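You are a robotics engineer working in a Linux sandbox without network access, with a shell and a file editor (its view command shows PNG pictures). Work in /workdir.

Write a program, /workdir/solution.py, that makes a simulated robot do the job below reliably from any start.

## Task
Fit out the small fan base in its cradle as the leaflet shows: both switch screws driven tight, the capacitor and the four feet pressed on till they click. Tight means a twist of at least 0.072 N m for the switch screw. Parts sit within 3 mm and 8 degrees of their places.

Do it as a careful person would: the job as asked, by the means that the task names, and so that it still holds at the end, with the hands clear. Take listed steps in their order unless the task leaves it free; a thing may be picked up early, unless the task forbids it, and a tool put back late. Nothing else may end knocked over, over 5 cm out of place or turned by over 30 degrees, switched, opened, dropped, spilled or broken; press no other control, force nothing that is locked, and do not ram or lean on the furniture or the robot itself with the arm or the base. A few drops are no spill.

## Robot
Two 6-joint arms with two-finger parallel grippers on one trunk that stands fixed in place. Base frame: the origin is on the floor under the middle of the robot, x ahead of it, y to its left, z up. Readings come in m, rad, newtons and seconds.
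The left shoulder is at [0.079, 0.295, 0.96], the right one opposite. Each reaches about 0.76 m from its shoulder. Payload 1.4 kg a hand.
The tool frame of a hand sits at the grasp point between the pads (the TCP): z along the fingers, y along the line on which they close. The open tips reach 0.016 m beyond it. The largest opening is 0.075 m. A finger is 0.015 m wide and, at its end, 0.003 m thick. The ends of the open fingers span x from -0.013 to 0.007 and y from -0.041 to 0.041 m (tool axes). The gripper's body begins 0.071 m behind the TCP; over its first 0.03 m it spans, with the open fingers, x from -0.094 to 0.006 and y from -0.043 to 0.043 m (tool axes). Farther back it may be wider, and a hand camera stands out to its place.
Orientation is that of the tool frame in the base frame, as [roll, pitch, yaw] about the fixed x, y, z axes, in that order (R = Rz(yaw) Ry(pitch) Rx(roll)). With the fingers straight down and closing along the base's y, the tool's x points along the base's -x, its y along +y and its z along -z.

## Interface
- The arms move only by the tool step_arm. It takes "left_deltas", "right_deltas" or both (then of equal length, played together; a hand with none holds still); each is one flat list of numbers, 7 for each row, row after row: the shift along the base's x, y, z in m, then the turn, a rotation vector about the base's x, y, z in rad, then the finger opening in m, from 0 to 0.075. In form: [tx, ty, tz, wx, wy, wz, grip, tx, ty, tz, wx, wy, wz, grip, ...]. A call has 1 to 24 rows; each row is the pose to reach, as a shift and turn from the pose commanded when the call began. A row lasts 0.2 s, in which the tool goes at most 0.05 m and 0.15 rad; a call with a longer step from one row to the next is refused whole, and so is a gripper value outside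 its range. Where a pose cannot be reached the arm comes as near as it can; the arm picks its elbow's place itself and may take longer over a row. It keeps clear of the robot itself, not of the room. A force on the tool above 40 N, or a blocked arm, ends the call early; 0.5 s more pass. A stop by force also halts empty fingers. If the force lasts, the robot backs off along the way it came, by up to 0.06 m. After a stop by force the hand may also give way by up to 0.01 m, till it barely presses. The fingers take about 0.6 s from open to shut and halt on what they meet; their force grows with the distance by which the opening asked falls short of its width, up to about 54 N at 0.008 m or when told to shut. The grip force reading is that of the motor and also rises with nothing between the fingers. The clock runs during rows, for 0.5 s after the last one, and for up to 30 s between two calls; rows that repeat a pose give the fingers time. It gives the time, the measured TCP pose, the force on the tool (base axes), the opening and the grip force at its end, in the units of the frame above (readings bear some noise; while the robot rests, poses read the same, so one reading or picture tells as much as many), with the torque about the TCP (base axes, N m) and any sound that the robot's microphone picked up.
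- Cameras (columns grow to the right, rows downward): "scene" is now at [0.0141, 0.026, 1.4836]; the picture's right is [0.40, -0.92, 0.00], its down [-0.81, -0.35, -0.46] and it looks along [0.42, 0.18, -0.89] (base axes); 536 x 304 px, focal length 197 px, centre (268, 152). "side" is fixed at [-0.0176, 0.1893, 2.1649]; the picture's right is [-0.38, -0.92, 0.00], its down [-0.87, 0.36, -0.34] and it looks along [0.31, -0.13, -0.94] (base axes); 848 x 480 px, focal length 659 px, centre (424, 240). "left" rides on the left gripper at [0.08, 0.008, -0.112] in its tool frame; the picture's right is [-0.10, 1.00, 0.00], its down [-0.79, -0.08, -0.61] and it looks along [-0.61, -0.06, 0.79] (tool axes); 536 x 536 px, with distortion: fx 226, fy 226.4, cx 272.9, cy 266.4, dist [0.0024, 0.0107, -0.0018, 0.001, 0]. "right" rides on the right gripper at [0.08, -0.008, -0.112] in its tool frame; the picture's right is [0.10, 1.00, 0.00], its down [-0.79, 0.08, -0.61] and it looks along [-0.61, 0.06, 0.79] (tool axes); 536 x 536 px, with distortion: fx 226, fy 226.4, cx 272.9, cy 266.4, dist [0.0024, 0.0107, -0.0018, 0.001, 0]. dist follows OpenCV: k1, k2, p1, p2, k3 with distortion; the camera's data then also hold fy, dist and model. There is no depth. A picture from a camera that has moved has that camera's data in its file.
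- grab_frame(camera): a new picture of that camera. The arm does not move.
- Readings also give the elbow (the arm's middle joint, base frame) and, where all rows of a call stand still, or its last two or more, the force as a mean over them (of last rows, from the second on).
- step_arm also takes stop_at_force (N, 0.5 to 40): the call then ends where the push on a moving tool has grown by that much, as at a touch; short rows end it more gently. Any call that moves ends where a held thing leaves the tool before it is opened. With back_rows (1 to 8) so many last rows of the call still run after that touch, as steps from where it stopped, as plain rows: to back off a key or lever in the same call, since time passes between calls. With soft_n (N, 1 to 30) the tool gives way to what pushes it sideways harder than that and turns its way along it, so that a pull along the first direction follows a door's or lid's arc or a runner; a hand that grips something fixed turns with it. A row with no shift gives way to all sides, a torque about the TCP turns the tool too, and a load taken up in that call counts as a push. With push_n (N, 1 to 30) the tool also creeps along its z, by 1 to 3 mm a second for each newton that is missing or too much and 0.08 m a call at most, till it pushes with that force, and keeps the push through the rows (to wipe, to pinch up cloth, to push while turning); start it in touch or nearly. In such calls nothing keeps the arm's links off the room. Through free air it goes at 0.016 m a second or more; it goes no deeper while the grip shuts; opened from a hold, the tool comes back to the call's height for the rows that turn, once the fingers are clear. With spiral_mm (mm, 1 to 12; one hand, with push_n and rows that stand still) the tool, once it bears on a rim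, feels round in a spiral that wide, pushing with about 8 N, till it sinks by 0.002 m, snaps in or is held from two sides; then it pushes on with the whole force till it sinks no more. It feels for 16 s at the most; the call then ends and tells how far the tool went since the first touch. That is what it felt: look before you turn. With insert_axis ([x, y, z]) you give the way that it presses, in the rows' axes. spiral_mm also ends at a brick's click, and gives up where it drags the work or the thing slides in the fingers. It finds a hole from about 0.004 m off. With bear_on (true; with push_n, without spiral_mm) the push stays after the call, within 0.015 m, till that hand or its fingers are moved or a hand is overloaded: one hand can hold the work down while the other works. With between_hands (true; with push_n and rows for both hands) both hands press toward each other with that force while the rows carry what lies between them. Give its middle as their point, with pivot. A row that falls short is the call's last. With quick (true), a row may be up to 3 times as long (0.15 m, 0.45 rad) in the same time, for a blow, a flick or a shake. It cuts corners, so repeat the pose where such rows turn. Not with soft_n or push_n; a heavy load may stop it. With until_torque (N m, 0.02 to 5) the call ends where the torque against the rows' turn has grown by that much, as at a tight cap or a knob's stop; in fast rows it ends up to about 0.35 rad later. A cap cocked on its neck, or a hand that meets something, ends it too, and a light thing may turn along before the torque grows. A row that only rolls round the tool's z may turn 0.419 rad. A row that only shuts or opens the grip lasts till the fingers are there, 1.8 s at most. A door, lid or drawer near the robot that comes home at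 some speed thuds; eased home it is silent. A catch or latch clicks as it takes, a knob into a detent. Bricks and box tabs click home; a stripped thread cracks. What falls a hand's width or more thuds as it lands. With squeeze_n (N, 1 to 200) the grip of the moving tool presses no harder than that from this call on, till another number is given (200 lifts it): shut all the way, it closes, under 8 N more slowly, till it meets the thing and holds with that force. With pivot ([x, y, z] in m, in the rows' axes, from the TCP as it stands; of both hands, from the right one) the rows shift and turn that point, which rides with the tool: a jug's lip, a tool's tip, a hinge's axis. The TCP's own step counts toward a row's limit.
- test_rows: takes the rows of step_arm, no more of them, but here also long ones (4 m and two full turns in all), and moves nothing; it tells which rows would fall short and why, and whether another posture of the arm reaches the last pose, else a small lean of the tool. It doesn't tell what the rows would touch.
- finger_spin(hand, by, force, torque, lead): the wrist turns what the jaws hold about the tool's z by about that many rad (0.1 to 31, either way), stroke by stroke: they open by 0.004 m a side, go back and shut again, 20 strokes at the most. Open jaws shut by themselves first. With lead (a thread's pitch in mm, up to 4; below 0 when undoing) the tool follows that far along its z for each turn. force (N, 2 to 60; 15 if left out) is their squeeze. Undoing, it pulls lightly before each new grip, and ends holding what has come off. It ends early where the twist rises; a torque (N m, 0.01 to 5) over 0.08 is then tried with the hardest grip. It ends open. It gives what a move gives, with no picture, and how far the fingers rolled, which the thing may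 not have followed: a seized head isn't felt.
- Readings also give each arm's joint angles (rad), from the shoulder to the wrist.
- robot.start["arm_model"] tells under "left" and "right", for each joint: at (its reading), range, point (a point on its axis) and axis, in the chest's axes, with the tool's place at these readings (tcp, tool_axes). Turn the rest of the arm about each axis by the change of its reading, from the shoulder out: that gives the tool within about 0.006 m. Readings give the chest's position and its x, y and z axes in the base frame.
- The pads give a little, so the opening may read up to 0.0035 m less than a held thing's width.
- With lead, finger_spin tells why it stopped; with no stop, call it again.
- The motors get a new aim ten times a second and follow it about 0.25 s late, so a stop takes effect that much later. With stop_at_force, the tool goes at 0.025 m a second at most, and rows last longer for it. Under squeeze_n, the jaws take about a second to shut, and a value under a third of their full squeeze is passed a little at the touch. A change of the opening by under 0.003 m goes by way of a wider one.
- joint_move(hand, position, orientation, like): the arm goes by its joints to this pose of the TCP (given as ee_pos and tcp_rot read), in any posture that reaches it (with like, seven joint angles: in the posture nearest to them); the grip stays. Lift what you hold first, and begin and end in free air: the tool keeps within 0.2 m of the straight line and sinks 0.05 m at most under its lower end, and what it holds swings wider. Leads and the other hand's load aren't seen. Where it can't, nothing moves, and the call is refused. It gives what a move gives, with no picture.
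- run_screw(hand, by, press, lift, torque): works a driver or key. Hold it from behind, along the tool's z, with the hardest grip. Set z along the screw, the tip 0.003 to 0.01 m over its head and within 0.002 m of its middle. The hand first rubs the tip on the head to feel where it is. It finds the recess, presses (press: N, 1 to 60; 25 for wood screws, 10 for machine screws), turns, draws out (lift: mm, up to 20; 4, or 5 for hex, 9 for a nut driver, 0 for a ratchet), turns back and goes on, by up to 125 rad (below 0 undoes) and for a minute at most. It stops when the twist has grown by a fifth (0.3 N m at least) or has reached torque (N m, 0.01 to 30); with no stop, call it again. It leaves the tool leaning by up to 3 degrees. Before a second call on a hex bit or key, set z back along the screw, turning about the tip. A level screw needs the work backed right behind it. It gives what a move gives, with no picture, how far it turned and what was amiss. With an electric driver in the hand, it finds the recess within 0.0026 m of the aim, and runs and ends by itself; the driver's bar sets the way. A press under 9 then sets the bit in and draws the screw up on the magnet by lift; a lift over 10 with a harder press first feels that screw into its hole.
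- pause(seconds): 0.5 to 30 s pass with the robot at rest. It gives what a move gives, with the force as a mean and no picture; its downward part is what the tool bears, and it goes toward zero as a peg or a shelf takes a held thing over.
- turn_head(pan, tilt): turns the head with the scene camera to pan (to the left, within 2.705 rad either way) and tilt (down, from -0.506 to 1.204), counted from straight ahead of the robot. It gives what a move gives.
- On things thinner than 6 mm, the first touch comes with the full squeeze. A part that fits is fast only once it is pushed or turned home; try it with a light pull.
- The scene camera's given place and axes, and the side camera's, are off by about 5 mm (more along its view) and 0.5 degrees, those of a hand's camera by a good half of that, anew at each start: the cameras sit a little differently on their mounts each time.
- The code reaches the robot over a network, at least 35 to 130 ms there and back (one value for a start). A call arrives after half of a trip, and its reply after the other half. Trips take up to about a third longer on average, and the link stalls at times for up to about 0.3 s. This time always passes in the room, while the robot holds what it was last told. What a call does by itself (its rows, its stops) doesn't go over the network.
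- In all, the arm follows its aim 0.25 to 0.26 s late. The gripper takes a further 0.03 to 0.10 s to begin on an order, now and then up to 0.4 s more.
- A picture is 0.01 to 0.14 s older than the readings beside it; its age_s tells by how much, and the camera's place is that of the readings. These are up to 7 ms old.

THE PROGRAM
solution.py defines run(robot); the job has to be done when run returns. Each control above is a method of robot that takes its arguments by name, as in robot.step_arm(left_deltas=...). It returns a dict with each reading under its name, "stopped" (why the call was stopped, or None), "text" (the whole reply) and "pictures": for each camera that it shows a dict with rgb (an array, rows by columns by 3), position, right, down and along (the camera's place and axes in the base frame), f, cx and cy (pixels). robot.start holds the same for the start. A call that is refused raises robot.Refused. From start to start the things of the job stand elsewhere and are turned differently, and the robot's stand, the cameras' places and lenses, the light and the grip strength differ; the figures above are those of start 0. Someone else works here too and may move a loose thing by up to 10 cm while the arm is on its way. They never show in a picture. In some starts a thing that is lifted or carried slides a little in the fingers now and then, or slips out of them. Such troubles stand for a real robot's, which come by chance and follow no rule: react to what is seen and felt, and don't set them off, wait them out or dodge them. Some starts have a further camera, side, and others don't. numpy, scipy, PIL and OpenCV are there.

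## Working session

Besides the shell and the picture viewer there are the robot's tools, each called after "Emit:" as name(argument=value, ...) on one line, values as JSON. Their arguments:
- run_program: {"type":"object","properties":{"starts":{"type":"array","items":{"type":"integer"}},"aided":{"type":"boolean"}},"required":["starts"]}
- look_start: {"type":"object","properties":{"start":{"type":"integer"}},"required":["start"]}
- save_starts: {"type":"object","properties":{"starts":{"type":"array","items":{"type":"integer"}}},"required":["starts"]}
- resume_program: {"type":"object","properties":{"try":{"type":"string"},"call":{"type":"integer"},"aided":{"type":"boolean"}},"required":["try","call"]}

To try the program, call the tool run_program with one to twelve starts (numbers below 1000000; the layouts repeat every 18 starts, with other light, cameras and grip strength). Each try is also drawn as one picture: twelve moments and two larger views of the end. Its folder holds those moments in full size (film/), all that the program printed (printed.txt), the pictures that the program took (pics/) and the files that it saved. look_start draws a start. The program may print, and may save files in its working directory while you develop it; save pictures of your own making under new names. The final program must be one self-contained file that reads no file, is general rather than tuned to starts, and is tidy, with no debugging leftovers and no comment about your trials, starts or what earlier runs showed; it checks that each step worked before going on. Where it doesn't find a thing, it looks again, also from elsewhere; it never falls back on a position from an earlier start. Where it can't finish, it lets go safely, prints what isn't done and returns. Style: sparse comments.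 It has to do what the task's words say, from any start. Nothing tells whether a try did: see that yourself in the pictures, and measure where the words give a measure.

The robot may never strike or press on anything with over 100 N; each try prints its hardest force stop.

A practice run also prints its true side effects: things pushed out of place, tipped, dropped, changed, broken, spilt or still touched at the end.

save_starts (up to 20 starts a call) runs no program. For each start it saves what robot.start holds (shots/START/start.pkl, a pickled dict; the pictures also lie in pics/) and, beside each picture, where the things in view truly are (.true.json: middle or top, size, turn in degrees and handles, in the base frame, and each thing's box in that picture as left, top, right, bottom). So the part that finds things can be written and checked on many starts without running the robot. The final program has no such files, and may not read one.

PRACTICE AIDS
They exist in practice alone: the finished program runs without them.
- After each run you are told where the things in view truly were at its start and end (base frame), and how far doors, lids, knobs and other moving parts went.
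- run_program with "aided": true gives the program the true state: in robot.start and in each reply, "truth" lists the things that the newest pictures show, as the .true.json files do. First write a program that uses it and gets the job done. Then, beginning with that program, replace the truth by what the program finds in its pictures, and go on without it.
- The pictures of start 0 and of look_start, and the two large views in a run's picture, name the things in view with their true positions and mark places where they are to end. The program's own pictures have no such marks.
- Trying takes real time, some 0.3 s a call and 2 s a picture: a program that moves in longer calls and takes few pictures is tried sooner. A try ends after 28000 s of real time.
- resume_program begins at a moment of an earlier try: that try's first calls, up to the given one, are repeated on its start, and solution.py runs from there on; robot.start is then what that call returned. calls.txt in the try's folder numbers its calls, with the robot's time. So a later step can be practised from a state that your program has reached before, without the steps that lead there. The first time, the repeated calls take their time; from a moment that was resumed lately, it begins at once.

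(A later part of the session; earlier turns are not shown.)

Emit:
run_program(starts=[2,14,17,3,27,32,35,26,38,50,41,48], aided=true)

```text
start 2: the program ran to its end; ended at 359 s after 141 calls; force stops 0; side effects: none; picture: runs/012_start2/film.png
truly, at the start (base frame, m): red piano key middle [0.333, 0.214, 0.753], turned 179.0 degrees; white piano key middle [0.138, 0.537, 0.753], turned -44.0 degrees; yellow piano key middle [0.176, 0.432, 0.753], turned 179.0 degrees; blue piano key middle [0.303, 0.35, 0.753], turned 175.0 degrees; piano switch middle [0.402, 0.262, 0.751], turned -45.0 degrees; ballast weight middle [0.609, 0.367, 0.749], turned -165.0 degrees; terminal block middle [0.559, 0.103, 0.747], turned 112.0 degrees; cord grommet middle [0.309, 0.486, 0.748], turned 149.0 degrees; vented base plate middle [0.248, 0.639, 0.757], turned 67.0 degrees; switch screw middle [0.421, 0.134, 0.748], turned 177.0 degrees; run capacitor middle [0.506, 0.179, 0.753], turned -127.0 degrees; push-in foot middle [0.534, 0.509, 0.752], turned -157.0 degrees; push-in foot middle [0.481, 0.568, 0.752], turned -120.0 degrees; push-in foot middle [0.655, 0.331, 0.752], turned -86.0 degrees; push-in foot middle [0.488, 0.098, 0.752], turned 150.0 degrees; small fan base middle [0.442, 0.428, 0.787], turned -45.0 degrees
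truly, at the end (base frame, m): red piano key middle [0.333, 0.214, 0.753], turned 179.0 degrees; white piano key middle [0.138, 0.537, 0.753], turned -44.0 degrees; yellow piano key middle [0.176, 0.432, 0.753], turned 179.0 degrees; blue piano key middle [0.303, 0.35, 0.753], turned 175.0 degrees; piano switch middle [0.417, 0.404, 0.804], turned -45.0 degrees; ballast weight middle [0.609, 0.367, 0.749], turned -165.0 degrees; terminal block middle [0.559, 0.103, 0.747], turned 112.0 degrees; cord grommet middle [0.309, 0.486, 0.748], turned 149.0 degrees; vented base plate middle [0.248, 0.639, 0.757], turned 67.0 degrees; switch screw middle [0.46, 0.36, 0.797], turned -93.0 degrees; switch screw middle [0.374, 0.447, 0.797], turned -174.0 degrees; run capacitor middle [0.506, 0.179, 0.753], turned -127.0 degrees; push-in foot middle [0.534, 0.509, 0.752], turned -157.0 degrees; push-in foot middle [0.481, 0.568, 0.752], turned -120.0 degrees; push-in foot middle [0.655, 0.331, 0.752], turned -86.0 degrees; push-in foot middle [0.488, 0.098, 0.752], turned 150.0 degrees
calls 141 pics 41 t 358.7 cpu 23 MB 199

start 14: the program ran to its end; ended at 396 s after 153 calls; force stops 0; side effects: none; picture: runs/012_start14/film.png
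truly, at the start (base frame, m): red piano key middle [0.579, 0.264, 0.753], turned -154.0 degrees; white piano key middle [0.355, 0.165, 0.753], turned -29.0 degrees; yellow piano key middle [0.324, 0.299, 0.753], turned -48.0 degrees; blue piano key middle [0.308, 0.142, 0.753], turned 40.0 degrees; piano switch middle [0.337, 0.039, 0.751], turned -71.0 degrees; ballast weight middle [0.546, -0.032, 0.749], turned 27.0 degrees; terminal block middle [0.337, -0.217, 0.747], turned -63.0 degrees; cord grommet middle [0.264, 0.268, 0.748], turned 54.0 degrees; vented base plate middle [0.496, 0.376, 0.758], turned 0.0 degrees; switch screw middle [0.239, 0.006, 0.748], turned -137.0 degrees; switch screw middle [0.276, 0.049, 0.748], turned -97.0 degrees; run capacitor middle [0.311, -0.13, 0.753], turned 42.0 degrees; push-in foot middle [0.568, 0.202, 0.752], turned -160.0 degrees; push-in foot middle [0.537, -0.086, 0.752], turned 88.0 degrees; push-in foot middle [0.251, 0.163, 0.752], turned -59.0 degrees; push-in foot middle [0.411, 0.004, 0.752], turned 154.0 degrees
truly, at the end (base frame, m): red piano key middle [0.579, 0.264, 0.753], turned -154.0 degrees; white piano key middle [0.355, 0.165, 0.753], turned -29.0 degrees; yellow piano key middle [0.324, 0.299, 0.753], turned -48.0 degrees; blue piano key middle [0.308, 0.142, 0.753], turned 40.0 degrees; piano switch middle [0.431, 0.14, 0.804], turned -90.0 degrees; ballast weight middle [0.546, -0.032, 0.749], turned 27.0 degrees; terminal block middle [0.337, -0.217, 0.747], turned -63.0 degrees; cord grommet middle [0.264, 0.268, 0.748], turned 54.0 degrees; vented base plate middle [0.496, 0.376, 0.758], turned 0.0 degrees; switch screw middle [0.305, -0.065, 0.743], turned -135.0 degrees; run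 capacitor middle [0.335, -0.118, 0.752], turned 45.0 degrees; push-in foot middle [0.568, 0.202, 0.752], turned -160.0 degrees; push-in foot middle [0.537, -0.086, 0.752], turned 88.0 degrees; push-in foot middle [0.251, 0.163, 0.752], turned -59.0 degrees; push-in foot middle [0.411, 0.004, 0.752], turned 154.0 degrees; parts block middle [0.437, -0.082, 0.75], turned -86.0 degrees
calls 153 pics 37 t 396.3 cpu 49 MB 187

start 17: the program ran to its end; ended at 437 s after 176 calls; force stops 0; side effects: none; picture: runs/012_start17/film.png
truly, at the start (base frame, m): red piano key middle [0.414, 0.36, 0.753], turned 26.0 degrees; white piano key middle [0.421, 0.065, 0.753], turned -130.0 degrees; yellow piano key middle [0.466, 0.302, 0.753], turned -177.0 degrees; blue piano key middle [0.351, 0.14, 0.753], turned -55.0 degrees; piano switch middle [0.395, -0.063, 0.751], turned 82.0 degrees; ballast weight middle [0.646, -0.154, 0.749], turned -179.0 degrees; terminal block middle [0.596, -0.114, 0.747], turned 98.0 degrees; cord grommet middle [0.419, 0.167, 0.748], turned 84.0 degrees; vented base plate middle [0.602, 0.277, 0.758], turned 66.0 degrees; switch screw middle [0.435, 0.166, 0.748], turned 65.0 degrees; switch screw middle [0.475, -0.087, 0.743], turned -170.0 degrees; run capacitor middle [0.568, -0.296, 0.753], turned 141.0 degrees; push-in foot middle [0.449, -0.156, 0.752], turned 12.0 degrees; push-in foot middle [0.448, -0.117, 0.752], turned -171.0 degrees; push-in foot middle [0.45, -0.26, 0.752], turned -140.0 degrees; push-in foot middle [0.378, -0.285, 0.752], turned 160.0 degrees
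truly, at the end (base frame, m): red piano key middle [0.414, 0.36, 0.753], turned 26.0 degrees; white piano key middle [0.421, 0.065, 0.753], turned -130.0 degrees; yellow piano key middle [0.466, 0.302, 0.753], turned -177.0 degrees; blue piano key middle [0.351, 0.14, 0.753], turned -55.0 degrees; piano switch middle [0.553, 0.041, 0.793], turned 92.0 degrees; ballast weight middle [0.646, -0.154, 0.749], turned -179.0 degrees; terminal block middle [0.596, -0.114, 0.747], turned 98.0 degrees; cord grommet middle [0.419, 0.167, 0.748], turned 84.0 degrees; vented base plate middle [0.602, 0.277, 0.758], turned 66.0 degrees; switch screw middle [0.517, -0.014, 0.787], turned -147.0 degrees; run capacitor middle [0.568, -0.296, 0.753], turned 141.0 degrees; push-in foot middle [0.449, -0.156, 0.752], turned 12.0 degrees; push-in foot middle [0.448, -0.117, 0.752], turned -171.0 degrees; push-in foot middle [0.45, -0.26, 0.752], turned -140.0 degrees; push-in foot middle [0.378, -0.285, 0.752], turned 160.0 degrees; small fan base middle [0.564, 0.039, 0.787], turned -90.0 degrees
calls 176 pics 47 t 437.3 cpu 36 MB 208

start 3: the program ran to its end; ended at 121 s after 61 calls; force stops 0; side effects: none; picture: runs/012_start3/film.png
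truly, at the start (base frame, m): red piano key middle [0.298, 0.251, 0.753], turned 95.0 degrees; white piano key middle [0.307, 0.197, 0.753], turned -82.0 degrees; yellow piano key middle [0.325, -0.027, 0.753], turned -177.0 degrees; blue piano key middle [0.32, 0.146, 0.753], turned 89.0 degrees; piano switch middle [0.392, 0.007, 0.751], turned -81.0 degrees; ballast weight middle [0.599, -0.039, 0.749], turned -23.0 degrees; terminal block middle [0.38, -0.174, 0.747], turned 23.0 degrees; cord grommet middle [0.317, 0.407, 0.748], turned -38.0 degrees; vented base plate middle [0.493, 0.448, 0.755], turned 123.0 degrees; switch screw middle [0.324, -0.189, 0.748], turned 158.0 degrees; switch screw middle [0.542, -0.041, 0.748], turned -126.0 degrees; run capacitor middle [0.333, -0.114, 0.753], turned -46.0 degrees; push-in foot middle [0.618, 0.076, 0.752], turned 57.0 degrees; push-in foot middle [0.607, -0.105, 0.752], turned -174.0 degrees; push-in foot middle [0.318, 0.039, 0.752], turned -156.0 degrees; push-in foot middle [0.468, -0.194, 0.752], turned 149.0 degrees
truly, at the end (base frame, m): red piano key middle [0.298, 0.251, 0.753], turned 95.0 degrees; white piano key middle [0.307, 0.197, 0.753], turned -82.0 degrees; yellow piano key middle [0.325, -0.027, 0.753], turned -177.0 degrees; blue piano key middle [0.32, 0.146, 0.753], turned 89.0 degrees; piano switch middle [0.392, 0.007, 0.751], turned -81.0 degrees; ballast weight middle [0.599, -0.039, 0.749], turned -23.0 degrees; terminal block middle [0.38, -0.174, 0.747], turned 23.0 degrees; cord grommet middle [0.317, 0.407, 0.748], turned -38.0 degrees; vented base plate middle [0.493, 0.448, 0.755], turned 123.0 degrees; switch screw middle [0.324, -0.189, 0.748], turned 158.0 degrees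; switch screw middle [0.542, -0.041, 0.748], turned -126.0 degrees; run capacitor middle [0.333, -0.114, 0.753], turned -46.0 degrees; push-in foot middle [0.618, 0.076, 0.752], turned 57.0 degrees; push-in foot middle [0.607, -0.105, 0.752], turned -174.0 degrees; push-in foot middle [0.318, 0.039, 0.752], turned -156.0 degrees; push-in foot middle [0.468, -0.194, 0.752], turned 149.0 degrees
calls 61 pics 22 t 120.8 cpu 13 MB 170

start 27: the program ran to its end; ended at 343 s after 141 calls; force stops 0; side effects: none; picture: runs/012_start27/film.png
truly, at the start (base frame, m): red piano key middle [0.372, 0.319, 0.753], turned 9.0 degrees; white piano key middle [0.242, 0.302, 0.753], turned -16.0 degrees; yellow piano key middle [0.326, 0.398, 0.753], turned 47.0 degrees; blue piano key middle [0.21, 0.444, 0.753], turned 174.0 degrees; piano switch middle [0.28, 0.371, 0.751], turned -52.0 degrees; ballast weight middle [0.555, 0.428, 0.749], turned -49.0 degrees; terminal block middle [0.512, 0.459, 0.747], turned 48.0 degrees; cord grommet middle [0.137, 0.526, 0.748], turned 132.0 degrees; vented base plate middle [0.174, 0.73, 0.756], turned 16.0 degrees; switch screw middle [0.395, 0.263, 0.748], turned 43.0 degrees; run capacitor middle [0.412, 0.174, 0.753], turned -153.0 degrees; push-in foot middle [0.337, 0.237, 0.752], turned -106.0 degrees; push-in foot middle [0.507, 0.112, 0.752], turned 114.0 degrees; push-in foot middle [0.569, 0.482, 0.752], turned -174.0 degrees; push-in foot middle [0.606, 0.313, 0.752], turned 177.0 degrees; plate rest middle [0.219, 0.665, 0.746], turned -45.0 degrees
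truly, at the end (base frame, m): red piano key middle [0.372, 0.319, 0.753], turned 9.0 degrees; white piano key middle [0.242, 0.302, 0.753], turned -16.0 degrees; yellow piano key middle [0.326, 0.398, 0.753], turned 47.0 degrees; blue piano key middle [0.21, 0.444, 0.753], turned 174.0 degrees; piano switch middle [0.28, 0.371, 0.751], turned -52.0 degrees; ballast weight middle [0.345, 0.55, 0.788], turned -45.0 degrees; terminal block middle [0.512, 0.459, 0.747], turned 48.0 degrees; cord grommet middle [0.423, 0.551, 0.82], turned -45.0 degrees; vented base plate middle [0.174, 0.73, 0.756], turned 16.0 degrees; switch screw middle [0.395, 0.263, 0.748], turned 43.0 degrees; switch screw middle [0.476, 0.582, 0.748], turned 27.0 degrees; run capacitor middle [0.417, 0.478, 0.792], turned -45.0 degrees; push-in foot middle [0.337, 0.237, 0.752], turned -106.0 degrees; push-in foot middle [0.507, 0.112, 0.752], turned 114.0 degrees; push-in foot middle [0.569, 0.482, 0.752], turned -174.0 degrees; push-in foot middle [0.606, 0.313, 0.752], turned 177.0 degrees
calls 141 pics 39 t 343.2 cpu 25 MB 205

start 32: the program ran to its end; ended at 474 s after 176 calls; force stops 0; side effects: none; picture: runs/012_start32/film.png
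truly, at the start (base frame, m): red piano key middle [0.579, 0.264, 0.753], turned -154.0 degrees; white piano key middle [0.355, 0.165, 0.753], turned -29.0 degrees; yellow piano key middle [0.324, 0.299, 0.753], turned -48.0 degrees; blue piano key middle [0.308, 0.142, 0.753], turned 40.0 degrees; piano switch middle [0.337, 0.039, 0.751], turned -71.0 degrees; ballast weight middle [0.546, -0.032, 0.749], turned 27.0 degrees; terminal block middle [0.337, -0.217, 0.747], turned -63.0 degrees; cord grommet middle [0.264, 0.268, 0.748], turned 54.0 degrees; vented base plate middle [0.496, 0.376, 0.758], turned 0.0 degrees; switch screw middle [0.239, 0.006, 0.748], turned -137.0 degrees; switch screw middle [0.276, 0.049, 0.748], turned -97.0 degrees; run capacitor middle [0.311, -0.13, 0.753], turned 42.0 degrees; push-in foot middle [0.568, 0.202, 0.752], turned -160.0 degrees; push-in foot middle [0.537, -0.086, 0.752], turned 88.0 degrees; push-in foot middle [0.251, 0.163, 0.752], turned -59.0 degrees; push-in foot middle [0.411, 0.004, 0.752], turned 154.0 degrees
truly, at the end (base frame, m): red piano key middle [0.579, 0.264, 0.753], turned -154.0 degrees; yellow piano key middle [0.324, 0.299, 0.753], turned -48.0 degrees; blue piano key middle [0.308, 0.142, 0.753], turned 40.0 degrees; piano switch middle [0.337, 0.039, 0.751], turned -71.0 degrees; ballast weight middle [0.483, 0.195, 0.788], turned 90.0 degrees; terminal block middle [0.471, 0.148, 0.786], turned -90.0 degrees; cord grommet middle [0.539, 0.141, 0.819], turned 90.0 degrees; vented base plate middle [0.496, 0.376, 0.758], turned 0.0 degrees; run capacitor middle [0.483, 0.093, 0.792], turned -90.0 degrees; push-in foot middle [0.568, 0.202, 0.752], turned -160.0 degrees; push-in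 foot middle [0.537, -0.086, 0.752], turned 88.0 degrees; push-in foot middle [0.251, 0.163, 0.752], turned -59.0 degrees; push-in foot middle [0.411, 0.004, 0.752], turned 154.0 degrees; small fan base middle [0.465, 0.14, 0.787], turned -90.0 degrees; leaflet middle [0.719, 0.14, 0.873], turned -90.0 degrees; parts block middle [0.43, -0.085, 0.75], turned -90.0 degrees
calls 176 pics 43 t 473.4 cpu 27 MB 207

start 35: the program ran to its end; ended at 498 s after 212 calls; force stops 0; side effects: none; picture: runs/012_start35/film.png
truly, at the start (base frame, m): red piano key middle [0.414, 0.36, 0.753], turned 26.0 degrees; white piano key middle [0.421, 0.065, 0.753], turned -130.0 degrees; yellow piano key middle [0.466, 0.302, 0.753], turned -177.0 degrees; blue piano key middle [0.351, 0.14, 0.753], turned -55.0 degrees; piano switch middle [0.395, -0.063, 0.751], turned 82.0 degrees; ballast weight middle [0.646, -0.154, 0.749], turned -179.0 degrees; terminal block middle [0.596, -0.114, 0.747], turned 98.0 degrees; cord grommet middle [0.419, 0.167, 0.748], turned 84.0 degrees; vented base plate middle [0.602, 0.277, 0.758], turned 66.0 degrees; switch screw middle [0.435, 0.166, 0.748], turned 65.0 degrees; switch screw middle [0.475, -0.087, 0.743], turned -170.0 degrees; run capacitor middle [0.568, -0.296, 0.753], turned 141.0 degrees; push-in foot middle [0.449, -0.156, 0.752], turned 12.0 degrees; push-in foot middle [0.448, -0.117, 0.752], turned -171.0 degrees; push-in foot middle [0.45, -0.26, 0.752], turned -140.0 degrees; push-in foot middle [0.378, -0.285, 0.752], turned 160.0 degrees
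truly, at the end (base frame, m): red piano key middle [0.414, 0.36, 0.753], turned 26.0 degrees; white piano key middle [0.421, 0.065, 0.753], turned -130.0 degrees; yellow piano key middle [0.466, 0.302, 0.753], turned -177.0 degrees; blue piano key middle [0.351, 0.14, 0.753], turned -55.0 degrees; piano switch middle [0.395, -0.063, 0.751], turned 82.0 degrees; ballast weight middle [0.583, 0.095, 0.788], turned 89.0 degrees; terminal block middle [0.59, 0.053, 0.787], turned 90.0 degrees; cord grommet middle [0.631, 0.03, 0.787], turned 89.0 degrees; vented base plate middle [0.602, 0.277, 0.758], turned 66.0 degrees; switch screw middle [0.435, 0.166, 0.748], turned 65.0 degrees; switch screw middle [0.475, -0.087, 0.743], turned -170.0 degrees; run capacitor middle [0.593, 0.013, 0.792], turned 59.0 degrees; push-in foot middle [0.449, -0.156, 0.752], turned 12.0 degrees; push-in foot middle [0.448, -0.117, 0.752], turned -171.0 degrees; push-in foot middle [0.45, -0.26, 0.752], turned -140.0 degrees; push-in foot middle [0.378, -0.285, 0.752], turned 160.0 degrees
calls 212 pics 47 t 497.4 cpu 30 MB 205

start 26: the program ran to its end; ended at 382 s after 161 calls; force stops 0; side effects: none; picture: runs/012_start26/film.png
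truly, at the start (base frame, m): red piano key middle [0.436, 0.052, 0.753], turned -31.0 degrees; white piano key middle [0.439, 0.113, 0.753], turned -21.0 degrees; yellow piano key middle [0.355, 0.33, 0.753], turned 119.0 degrees; blue piano key middle [0.384, 0.388, 0.753], turned 147.0 degrees; piano switch middle [0.341, -0.003, 0.751], turned 88.0 degrees; ballast weight middle [0.652, -0.032, 0.749], turned 127.0 degrees; terminal block middle [0.375, -0.162, 0.747], turned -101.0 degrees; cord grommet middle [0.389, 0.226, 0.748], turned 75.0 degrees; vented base plate middle [0.614, 0.36, 0.758], turned 97.0 degrees; switch screw middle [0.344, 0.145, 0.748], turned -144.0 degrees; switch screw middle [0.405, -0.145, 0.743], turned -23.0 degrees; run capacitor middle [0.438, -0.044, 0.753], turned -46.0 degrees; push-in foot middle [0.419, -0.256, 0.752], turned -16.0 degrees; push-in foot middle [0.403, 0.182, 0.752], turned 167.0 degrees; push-in foot middle [0.387, 0.061, 0.752], turned -153.0 degrees; push-in foot middle [0.596, -0.019, 0.752], turned 77.0 degrees
truly, at the end (base frame, m): red piano key middle [0.436, 0.052, 0.753], turned -31.0 degrees; white piano key middle [0.439, 0.113, 0.753], turned -21.0 degrees; yellow piano key middle [0.355, 0.33, 0.753], turned 119.0 degrees; blue piano key middle [0.384, 0.388, 0.753], turned 147.0 degrees; piano switch middle [0.341, -0.003, 0.751], turned 88.0 degrees; ballast weight middle [0.419, 0.003, 0.749], turned 121.0 degrees; terminal block middle [0.571, 0.148, 0.786], turned -90.0 degrees; cord grommet middle [0.616, 0.15, 0.787], turned 86.0 degrees; vented base plate middle [0.614, 0.36, 0.758], turned 97.0 degrees; run capacitor middle [0.699, 0.049, 0.753], turned -90.0 degrees; push-in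 foot middle [0.419, -0.256, 0.752], turned -16.0 degrees; push-in foot middle [0.403, 0.182, 0.752], turned 167.0 degrees; push-in foot middle [0.387, 0.061, 0.752], turned -153.0 degrees; push-in foot middle [0.596, -0.019, 0.752], turned 77.0 degrees; small fan base middle [0.565, 0.14, 0.787], turned -90.0 degrees; parts block middle [0.53, -0.085, 0.75], turned -90.0 degrees
calls 161 pics 35 t 381.8 cpu 20 MB 186

start 38: the program ran to its end; ended at 112 s after 62 calls; force stops 0; side effects: none; picture: runs/012_start38/film.png
truly, at the start (base frame, m): red piano key middle [0.333, 0.214, 0.753], turned 179.0 degrees; white piano key middle [0.138, 0.537, 0.753], turned -44.0 degrees; yellow piano key middle [0.176, 0.432, 0.753], turned 179.0 degrees; blue piano key middle [0.303, 0.35, 0.753], turned 175.0 degrees; piano switch middle [0.402, 0.262, 0.751], turned -45.0 degrees; ballast weight middle [0.609, 0.367, 0.749], turned -165.0 degrees; terminal block middle [0.559, 0.103, 0.747], turned 112.0 degrees; cord grommet middle [0.309, 0.486, 0.748], turned 149.0 degrees; vented base plate middle [0.248, 0.639, 0.757], turned 67.0 degrees; switch screw middle [0.421, 0.134, 0.748], turned 177.0 degrees; run capacitor middle [0.506, 0.179, 0.753], turned -127.0 degrees; push-in foot middle [0.534, 0.509, 0.752], turned -157.0 degrees; push-in foot middle [0.481, 0.568, 0.752], turned -120.0 degrees; push-in foot middle [0.655, 0.331, 0.752], turned -86.0 degrees; push-in foot middle [0.488, 0.098, 0.752], turned 150.0 degrees; small fan base middle [0.442, 0.428, 0.787], turned -45.0 degrees
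truly, at the end (base frame, m): red piano key middle [0.333, 0.214, 0.753], turned 179.0 degrees; white piano key middle [0.138, 0.537, 0.753], turned -44.0 degrees; yellow piano key middle [0.176, 0.432, 0.753], turned 179.0 degrees; blue piano key middle [0.303, 0.35, 0.753], turned 175.0 degrees; piano switch middle [0.402, 0.262, 0.751], turned -45.0 degrees; ballast weight middle [0.609, 0.367, 0.749], turned -165.0 degrees; terminal block middle [0.559, 0.103, 0.747], turned 112.0 degrees; vented base plate middle [0.248, 0.639, 0.757], turned 67.0 degrees; switch screw middle [0.421, 0.134, 0.748], turned 177.0 degrees; switch screw middle [0.503, 0.24, 0.748], turned -69.0 degrees; run capacitor middle [0.506, 0.179, 0.753], turned -127.0 degrees; push-in foot middle [0.534, 0.509, 0.752], turned -157.0 degrees; push-in foot middle [0.481, 0.568, 0.752], turned -120.0 degrees; push-in foot middle [0.655, 0.331, 0.752], turned -86.0 degrees; push-in foot middle [0.488, 0.098, 0.752], turned 150.0 degrees; yellow cross screwdriver middle [0.713, 0.275, 0.811], turned -47.0 degrees
calls 62 pics 25 t 111.4 cpu 16 MB 199

start 50: the program ran to its end; ended at 425 s after 165 calls; force stops 1, the hardest at 40 N; side effects: none; picture: runs/012_start50/film.png
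truly, at the start (base frame, m): red piano key middle [0.579, 0.264, 0.753], turned -154.0 degrees; white piano key middle [0.355, 0.165, 0.753], turned -29.0 degrees; yellow piano key middle [0.324, 0.299, 0.753], turned -48.0 degrees; blue piano key middle [0.308, 0.142, 0.753], turned 40.0 degrees; piano switch middle [0.337, 0.039, 0.751], turned -71.0 degrees; ballast weight middle [0.546, -0.032, 0.749], turned 27.0 degrees; terminal block middle [0.337, -0.217, 0.747], turned -63.0 degrees; cord grommet middle [0.264, 0.268, 0.748], turned 54.0 degrees; vented base plate middle [0.496, 0.376, 0.758], turned 0.0 degrees; switch screw middle [0.239, 0.006, 0.748], turned -137.0 degrees; switch screw middle [0.276, 0.049, 0.748], turned -97.0 degrees; run capacitor middle [0.311, -0.13, 0.753], turned 42.0 degrees; push-in foot middle [0.568, 0.202, 0.752], turned -160.0 degrees; push-in foot middle [0.537, -0.086, 0.752], turned 88.0 degrees; push-in foot middle [0.251, 0.163, 0.752], turned -59.0 degrees; push-in foot middle [0.411, 0.004, 0.752], turned 154.0 degrees
truly, at the end (base frame, m): red piano key middle [0.579, 0.264, 0.753], turned -154.0 degrees; white piano key middle [0.355, 0.165, 0.753], turned -29.0 degrees; yellow piano key middle [0.324, 0.299, 0.753], turned -48.0 degrees; blue piano key middle [0.308, 0.142, 0.753], turned 40.0 degrees; piano switch middle [0.337, 0.039, 0.751], turned -71.0 degrees; ballast weight middle [0.546, -0.032, 0.749], turned 27.0 degrees; terminal block middle [0.337, -0.217, 0.747], turned -63.0 degrees; cord grommet middle [0.264, 0.268, 0.748], turned 54.0 degrees; vented base plate middle [0.465, 0.14, 0.823], turned -90.0 degrees; switch screw middle [0.239, 0.006, 0.748], turned -137.0 degrees; switch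 screw middle [0.276, 0.049, 0.748], turned -97.0 degrees; run capacitor middle [0.311, -0.13, 0.753], turned 42.0 degrees; push-in foot middle [0.568, 0.202, 0.752], turned -160.0 degrees; push-in foot middle [0.609, 0.033, 0.752], turned -52.0 degrees; push-in foot middle [0.408, 0.222, 0.82], turned -118.0 degrees; push-in foot middle [0.52, 0.222, 0.82], turned 124.0 degrees
calls 165 pics 37 t 424.9 cpu 22 MB 187

start 41: the program ran to its end; ended at 150 s after 74 calls; force stops 0; side effects: none; picture: runs/012_start41/film.png
truly, at the start (base frame, m): red piano key middle [0.506, 0.254, 0.753], turned 124.0 degrees; white piano key middle [0.49, 0.091, 0.753], turned 10.0 degrees; yellow piano key middle [0.49, 0.342, 0.753], turned 132.0 degrees; blue piano key middle [0.413, 0.096, 0.753], turned 68.0 degrees; piano switch middle [0.456, -0.043, 0.751], turned -93.0 degrees; ballast weight middle [0.672, -0.138, 0.749], turned 15.0 degrees; terminal block middle [0.739, -0.114, 0.747], turned 70.0 degrees; cord grommet middle [0.575, 0.178, 0.748], turned -82.0 degrees; vented base plate middle [0.631, 0.324, 0.757], turned -104.0 degrees; switch screw middle [0.503, -0.053, 0.748], turned -37.0 degrees; switch screw middle [0.409, -0.004, 0.748], turned 78.0 degrees; run capacitor middle [0.469, -0.198, 0.753], turned -96.0 degrees; push-in foot middle [0.423, -0.166, 0.752], turned 76.0 degrees; push-in foot middle [0.489, -0.317, 0.752], turned 5.0 degrees; push-in foot middle [0.434, -0.296, 0.752], turned -3.0 degrees; push-in foot middle [0.525, -0.264, 0.752], turned -104.0 degrees
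truly, at the end (base frame, m): red piano key middle [0.506, 0.254, 0.753], turned 124.0 degrees; white piano key middle [0.49, 0.091, 0.753], turned 10.0 degrees; yellow piano key middle [0.49, 0.342, 0.753], turned 132.0 degrees; blue piano key middle [0.413, 0.096, 0.753], turned 68.0 degrees; piano switch middle [0.456, -0.043, 0.751], turned -93.0 degrees; ballast weight middle [0.672, -0.138, 0.749], turned 15.0 degrees; terminal block middle [0.739, -0.114, 0.747], turned 70.0 degrees; cord grommet middle [0.575, 0.178, 0.748], turned -82.0 degrees; vented base plate middle [0.631, 0.324, 0.757], turned -104.0 degrees; run capacitor middle [0.469, -0.198, 0.753], turned -96.0 degrees; push-in foot middle [0.423, -0.166, 0.752], turned 76.0 degrees; push-in foot middle [0.489, -0.317, 0.752], turned 5.0 degrees; push-in foot middle [0.434, -0.296, 0.752], turned -3.0 degrees; push-in foot middle [0.525, -0.264, 0.752], turned -104.0 degrees; yellow cross screwdriver middle [0.73, -0.272, 0.811], turned -116.0 degrees; tool block middle [0.73, -0.273, 0.763], turned -116.0 degrees
calls 74 pics 28 t 149.7 cpu 18 MB 207

start 48: the program ran to its end; ended at 131 s after 66 calls; force stops 0; side effects: none; picture: runs/012_start48/film.png
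truly, at the start (base frame, m): red piano key middle [0.341, 0.121, 0.753], turned -25.0 degrees; white piano key middle [0.373, 0.232, 0.753], turned 110.0 degrees; yellow piano key middle [0.344, -0.152, 0.753], turned -21.0 degrees; blue piano key middle [0.624, 0.163, 0.753], turned -13.0 degrees; piano switch middle [0.386, 0.021, 0.751], turned -91.0 degrees; ballast weight middle [0.303, -0.007, 0.749], turned -41.0 degrees; terminal block middle [0.402, -0.236, 0.747], turned 46.0 degrees; cord grommet middle [0.415, 0.29, 0.748], turned -42.0 degrees; vented base plate middle [0.534, 0.401, 0.755], turned -87.0 degrees; switch screw middle [0.279, -0.055, 0.748], turned 32.0 degrees; switch screw middle [0.583, -0.062, 0.748], turned 85.0 degrees; run capacitor middle [0.34, -0.255, 0.753], turned 47.0 degrees; push-in foot middle [0.411, -0.086, 0.752], turned -68.0 degrees; push-in foot middle [0.572, -0.264, 0.752], turned -98.0 degrees; push-in foot middle [0.489, -0.24, 0.752], turned 87.0 degrees; push-in foot middle [0.377, 0.172, 0.752], turned -165.0 degrees
truly, at the end (base frame, m): red piano key middle [0.341, 0.121, 0.753], turned -25.0 degrees; white piano key middle [0.373, 0.232, 0.753], turned 110.0 degrees; yellow piano key middle [0.344, -0.152, 0.753], turned -21.0 degrees; blue piano key middle [0.624, 0.163, 0.753], turned -13.0 degrees; piano switch middle [0.386, 0.021, 0.751], turned -91.0 degrees; ballast weight middle [0.303, -0.007, 0.749], turned -41.0 degrees; terminal block middle [0.402, -0.236, 0.747], turned 46.0 degrees; cord grommet middle [0.415, 0.29, 0.748], turned -42.0 degrees; vented base plate middle [0.534, 0.401, 0.755], turned -87.0 degrees; switch screw middle [0.279, -0.055, 0.748], turned 32.0 degrees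; switch screw middle [0.583, -0.062, 0.748], turned 85.0 degrees; run capacitor middle [0.34, -0.255, 0.753], turned 47.0 degrees; push-in foot middle [0.411, -0.086, 0.752], turned -68.0 degrees; push-in foot middle [0.572, -0.264, 0.752], turned -98.0 degrees; push-in foot middle [0.489, -0.24, 0.752], turned 87.0 degrees; push-in foot middle [0.377, 0.172, 0.752], turned -165.0 degrees
calls 66 pics 27 t 130.7 cpu 17 MB 203
```

```bash
cd /workdir; for s in 3 38 41 48; do echo == $s; grep -v "^.* search" runs/012_start$s/log.txt | cut -c1-220; grep search runs/012_start$s/log.txt | sed -n '1p;$p' | cut -c1-300; done; for s in 2 14; do echo == $s;  cut -c1-200 runs/012_start$s/log.txt | grep -v "above\|CHECK"; done
```

```text
== 3
61 121s EXC the left arm does not get where it is sent
43 80s search [('yellow key', 0, 8.3), ('white key', 0, 8.2), ('screw', 0, 7.0), ('grommet', 0, 6.3), ('blue key', 0, 3.7), ('driver', 0, 3.2), ('red key', 0, 2.6), ('screw', 0, 2.4), ('plate', 0, 0.3)] missing ['foot']
55 111s search [('blue key', 0, 7.4), ('screw', 0, 7.0), ('red key', 0, 6.6), ('driver', 0, 4.0), ('screw', 0, 3.9), ('plate', 0, 0.1)] missing ['foot']
== 38
62 111s CHECKPOINT survey
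62 111s [] 18 [445.7 425.9] [True, True]
62 111s EXC Traceback (most recent call last):
  File "solution.py", line 1754, in run
    try: fit_part(W,SEATS[i]);checkpoint(W,str(i))
         ~~~~~~~~^^^^^^^^^^^^
  File "solution.py", line 1559, in fit_part
    thing = min(loose, key=lambda t: np.linalg.norm(t.at - apply(bench.base, seat.T[:3, 3])))
ValueError: min() iterable argument is empty

40 71s search [('foot', 0, 8.7), ('tool block', 0, 7.5), ('screw', 0, 6.2), ('screw', 0, 6.1), ('yellow key', 0, 5.2), ('white key', 0, 4.9), ('grommet', 0, 0.9), ('driver', 0, 0.6), ('plate', 0, 0.4)] missing []
62 111s search [('driver', 0, 7.0), ('grommet', 0, 3.6)] missing ['plate']
== 41
74 150s CHECKPOINT survey
74 150s [] 18 [612.1  42.9] [True, True]
74 150s EXC Traceback (most recent call last):
  File "solution.py", line 1754, in run
    try: fit_part(W,SEATS[i]);checkpoint(W,str(i))
         ~~~~~~~~^^^^^^^^^^^^
  File "solution.py", line 1559, in fit_part
    thing = min(loose, key=lambda t: np.linalg.norm(t.at - apply(bench.base, seat.T[:3, 3])))
ValueError: min() iterable argument is empty

46 86s search [('foot', 0, 9.0), ('tool block', 0, 8.4), ('red key', 0, 7.7), ('yellow key', 0, 7.0), ('blue key', 0, 5.7), ('driver', 0, 3.5), ('grommet', 0, 3.4)] missing ['plate']
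74 150s search [('blue key', 0, 8.2), ('driver', 0, 6.2), ('grommet', 0, 1.0)] missing ['plate']
== 48
66 131s CHECKPOINT survey
66 131s [] 18 [522.9  84.9] [True, True]
66 131s EXC Traceback (most recent call last):
  File "solution.py", line 1754, in run
    try: fit_part(W,SEATS[i]);checkpoint(W,str(i))
         ~~~~~~~~^^^^^^^^^^^^
  File "solution.py", line 1559, in fit_part
    thing = min(loose, key=lambda t: np.linalg.norm(t.at - apply(bench.base, seat.T[:3, 3])))
ValueError: min() iterable argument is empty

46 89s search [('screw', 0, 8.8), ('red key', 0, 7.7), ('driver', 0, 6.6), ('yellow key', 0, 4.3), ('screw', 0, 3.1), ('plate', 0, 0.5)] missing []
66 131s search [('yellow key', 0, 5.3), ('screw', 0, 4.0)] missing ['plate']
== 2
38 72s search [('yellow key', 0, 7.6), ('foot', 0, 7.4), ('tool block', 0, 6.2), ('screw', 0, 5.3), ('screw', 0, 4.6), ('grommet', 0, 1.2), ('driver', 0, 0.7), ('plate', 0, 0.3)] missing []
38 72s search [('yellow key', 0, 7.6), ('foot', 0, 7.4), ('tool block', 0, 6.2), ('screw', 0, 5.3), ('screw', 0, 4.6), ('grommet', 0, 1.2), ('driver', 0, 0.7), ('plate', 0, 0.3)] missing []
39 78s search [('yellow key', 0, 7.6), ('foot', 0, 7.4), ('tool block', 0, 6.2), ('screw', 0, 5.3), ('screw', 0, 4.6), ('grommet', 0, 1.2), ('driver', 0, 0.7), ('plate', 0, 0.3)] missing []
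41 83s search [('yellow key', 0, 7.6), ('screw', 0, 5.3), ('screw', 0, 4.6), ('grommet', 0, 1.2), ('driver', 0, 1.0), ('plate', 0, 0.3)] missing []
43 88s search [('screw', 0, 5.3), ('screw', 0, 4.6), ('grommet', 0, 2.1), ('driver', 0, 1.0)] missing ['plate']
45 90s search [('screw', 0, 5.3), ('screw', 0, 4.6), ('grommet', 0, 2.1), ('driver', 0, 1.0)] missing ['plate']
47 93s search [('screw', 0, 5.3), ('screw', 0, 4.6), ('grommet', 0, 2.1), ('driver', 0, 1.0)] missing ['plate']
49 96s search [('screw', 0, 5.3), ('screw', 0, 4.6), ('grommet', 0, 2.1), ('driver', 0, 1.0)] missing ['plate']
51 100s search [('screw', 0, 7.6), ('screw', 0, 4.6), ('grommet', 0, 2.1), ('driver', 0, 1.0)] missing ['plate']
53 104s search [('screw', 0, 7.7), ('screw', 0, 4.9), ('grommet', 0, 2.1), ('driver', 0, 1.0)] missing ['plate']
55 107s search [('screw', 0, 8.9), ('screw', 0, 7.7), ('grommet', 0, 2.1), ('driver', 0, 1.0)] missing ['plate']
57 109s search [('screw', 0, 8.2), ('grommet', 0, 2.1), ('driver', 0, 1.8)] missing ['plate']
59 112s search [('screw', 0, 8.2), ('driver', 0, 3.7), ('grommet', 0, 2.1)] missing ['plate']
59 112s [] 18 [446.  427.1] [True, True]
59 112s move switch left cost 0.3 tilt [11.8 12. ] None 0.0
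62 121s confirm switch share 0.91 presence 0.98 [-0.2  1.5  0.3]
65 131s take switch left off 0.8 [ 0.2  0.   0.7 -0.   2.3  0. ] gap 27.2 of 27.3 52.4
72 149s gauge [0.85 0.85] base [0.98 0.79] part [  0.7  -0.4  -0.   11.3 -16.    0.7] base [-0.6  0.4 -0.1  2.8  3.8 -1.8] sd [0.12 0.11 0.24]
76 166s   in [0.2 0.2 2.1 3.3 1.7 0.7] [0.1, -0.3, -0.5]
77 170s   seat [-0.7 -0.2 -0.2 -1.3  9.7  0.2] [1.0, -0.3, 2.5]
81 176s left it [([0.418, 0.403, 0.804], -45.0, 0)]
81 176s move screw left cost 0.4 tilt [12. 12.] None 0.0
86 196s confirm screw share 0.55 presence 0.94 [ 2.4  0.8 -0.2]
89 206s take screw left off 1.6 [ 0.5 -0.  -1.5  0.   1.1  0. ] gap 7.8 of 9.0 51.4
99 236s gauge [0.68 0.81] base [0.99 0.89] part [ 0.9  0.1 -1.5  0.7  2.2  0. ] base [ 1.9 -0.2  0.6  2.9 -1.5 -2. ] sd [0.6  0.46 0.92]
101 245s   in [-0.1 -1.8  2.7  1.8  4.6 -0.3] [1.1, -0.2, 2.1]
104 248s gauge [0.62 0.86] base [0.99 0.94] part [ -0.2   0.3   2.1   5.1 -33.6   0. ] base [-0.46  0.   -0.59  0.01 -0.04  0.86] sd [0.7  0.45 0.86]
106 258s   in [ 0.3 -0.2 -1.4  4.7 -4.1  2.8] [2.2, 0.9, -0.2]
107 262s   seat [ 0.3  0.5 -2.   6.4 -9.1  2.5] [0.1, 0.7, 2.1]
111 267s left it [([0.374, 0.447, 0.797], -174.0, 0)]
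111 267s move screw left cost 0.3 tilt [12. 12.] None 0.0
119 296s confirm screw share 0.62 presence 0.97 [ 0.43 -0.75 -0.11]
122 306s take screw left off 2.1 [-0.7  0.  -1.2 -0.   1.8  0. ] gap 7.8 of 9.0 51.8
129 327s gauge [0.77 0.8 ] base [1.   0.75] part [-1.5  1.4  0.4 11.7 32.9  0. ] base [-1.   1.5  0.1  3.1  0.2 -3.8] sd [0.61 0.33 0.69]
131 336s   in [-0.4  0.7  4.4  3.6  3.6  0.7] [-1.8, 0.6, 1.0]
134 340s gauge [0.83 0.  ] base [0.99 0.7 ] part [  0.7   0.1   0.1   2.3 -29.9   0. ] base [ 0.2  -0.47  0.14 -0.38  0.77  0.09] sd [1.  0.4 2.1]
136 349s   in [ 0.5  1.7 -2.2  5.7 -2.   2.3] [1.4, -1.0, -0.1]
137 354s   seat [ 0.5  1.2 -2.8 -2.  -0.7 -0.1] [1.6, 0.7, 2.7]
141 359s left it [([0.46, 0.36, 0.797], -93.0, 0)]
== 14
50 92s search [('tool block', 0, 8.3), ('foot', 0, 8.1), ('red key', 0, 7.2), ('driver', 0, 7.0), ('yellow key', 0, 6.8), ('plate', 0, 6.4), ('screw', 0, 5.9), ('foot', 0, 4.6)] missing []
53 111s search [('red key', 0, 8.7), ('tool block', 0, 8.3), ('foot', 0, 8.1), ('driver', 0, 7.0), ('yellow key', 0, 6.8), ('plate', 0, 6.4), ('screw', 0, 5.9), ('foot', 0, 4.6)] missing []
53 111s [] 19 [452.9 142.9] [True, True]
53 111s move switch left cost 0.3 tilt [12.2 12. ] None 0.0
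58 133s confirm switch share 0.99 presence 0.98 [-2.3 -2.9  0.4]
61 143s take switch left off 3.6 [-0.9 -0.   3.5  0.   7.1 -0. ] gap 27.0 of 27.3 59.8
65 151s gauge [0.94] base [0.98] part [ 0.1 -0.5 -0.1 -4.5 -7.6 -1.7] base [-0.7 -2.8 -0.3  0.8  0.5 -6.6] sd [0.13 0.13 0.5 ]
70 171s   in [-0.2  0.2  3.4  3.6  3.  -1. ] [1.4, -0.5, -1.2]
71 176s   seat [-1.3  1.1 -0.5  8.5  7.8 -0.2] [0.0, -0.3, 1.1]
75 180s left it [([0.43, 0.14, 0.804], -90.0, 0)]
75 180s move screw left cost 0.3 tilt [12. 12.] None 0.0
79 192s confirm screw share 0.58 presence 0.64 [ 0.  -4.3 -0.2]
82 202s take screw left off 0.9 [ 0.2  0.  -0.7 -0.  -2.2 -0. ] gap 7.6 of 9.0 59.6
89 218s gauge [0.67 0.89] base [1.   0.89] part [-2.6  0.5  1.2  2.3 74.3 -0. ] base [ 0.1 -1.8 -1.   3.3  1.2 -9. ] sd [0.85 0.44 0.78]
94 238s   in [-0.4  0.3 -2.   5.  -2.2 -0.4] [0.3, -0.5, -0.7]
95 242s   seat [ 1.4  0.8 -2.9  9.8 -7.2  1.6] [1.8, -0.6, 3.1]
99 247s left it [([0.431, 0.201, 0.797], -68.0, 0)]
99 247s move screw left cost 0.3 tilt [11.5 12. ] None 0.0
105 266s confirm screw share 0.00 presence 0.00 [ 0.97 -0.05  0.03]
105 266s search [] missing ['screw']
107 268s search [('screw', 0, 1.1)] missing []
110 278s search [] missing ['screw']
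113 287s search [('screw', 1, 0.0)] missing []
113 287s move screw right cost 4.9 tilt [32. 48.] 0 0.0
116 301s confirm screw share 0.68 presence 0.69 [-2.7  1.2 -0.1]
119 310s take screw right off 13.8 [  9.    0.  -10.3  -0.   37.2   0. ] gap 0.0 of 9.0 46.2
121 313s move screw right cost 5.0 tilt [32.1 48. ] 0 0.0
124 323s confirm screw share 0.61 presence 0.65 [-0.38 -0.2  -0.19]
127 332s take screw right off 13.8 [10.  -0.  -9.5  0.  39.1  0. ] gap 0.0 of 9.0 44.1
129 334s move screw right cost 5.1 tilt [32.1 48. ] 0 0.0
132 344s confirm screw share 0.62 presence 0.70 [ 1.  -0.8 -0.2]
135 354s take screw right off 14.4 [  9.5  -0.  -10.4   0.   40.6   0. ] gap 0.0 of 9.0 44.5
137 356s move screw right cost 5.1 tilt [32.2 48. ] 0 0.0
140 366s confirm screw share 0.60 presence 0.73 [-0.7   0.46 -0.17]
143 376s take screw right off 21.4 [20.5 -0.  -6.1  0.  85.9  0. ] gap 0.0 of 9.0 45.6
145 378s move screw right cost 5.2 tilt [32.2 48. ] 0 0.0
148 388s confirm screw share 0.43 presence 0.65 [ 0.77  0.31 -0.12]
148 388s search [] missing ['screw']
151 394s search [('screw', 1, 1.1)] missing []
153 396s search [('screw', 1, 1.1)] missing []
153 396s EXC the screw is not in
```

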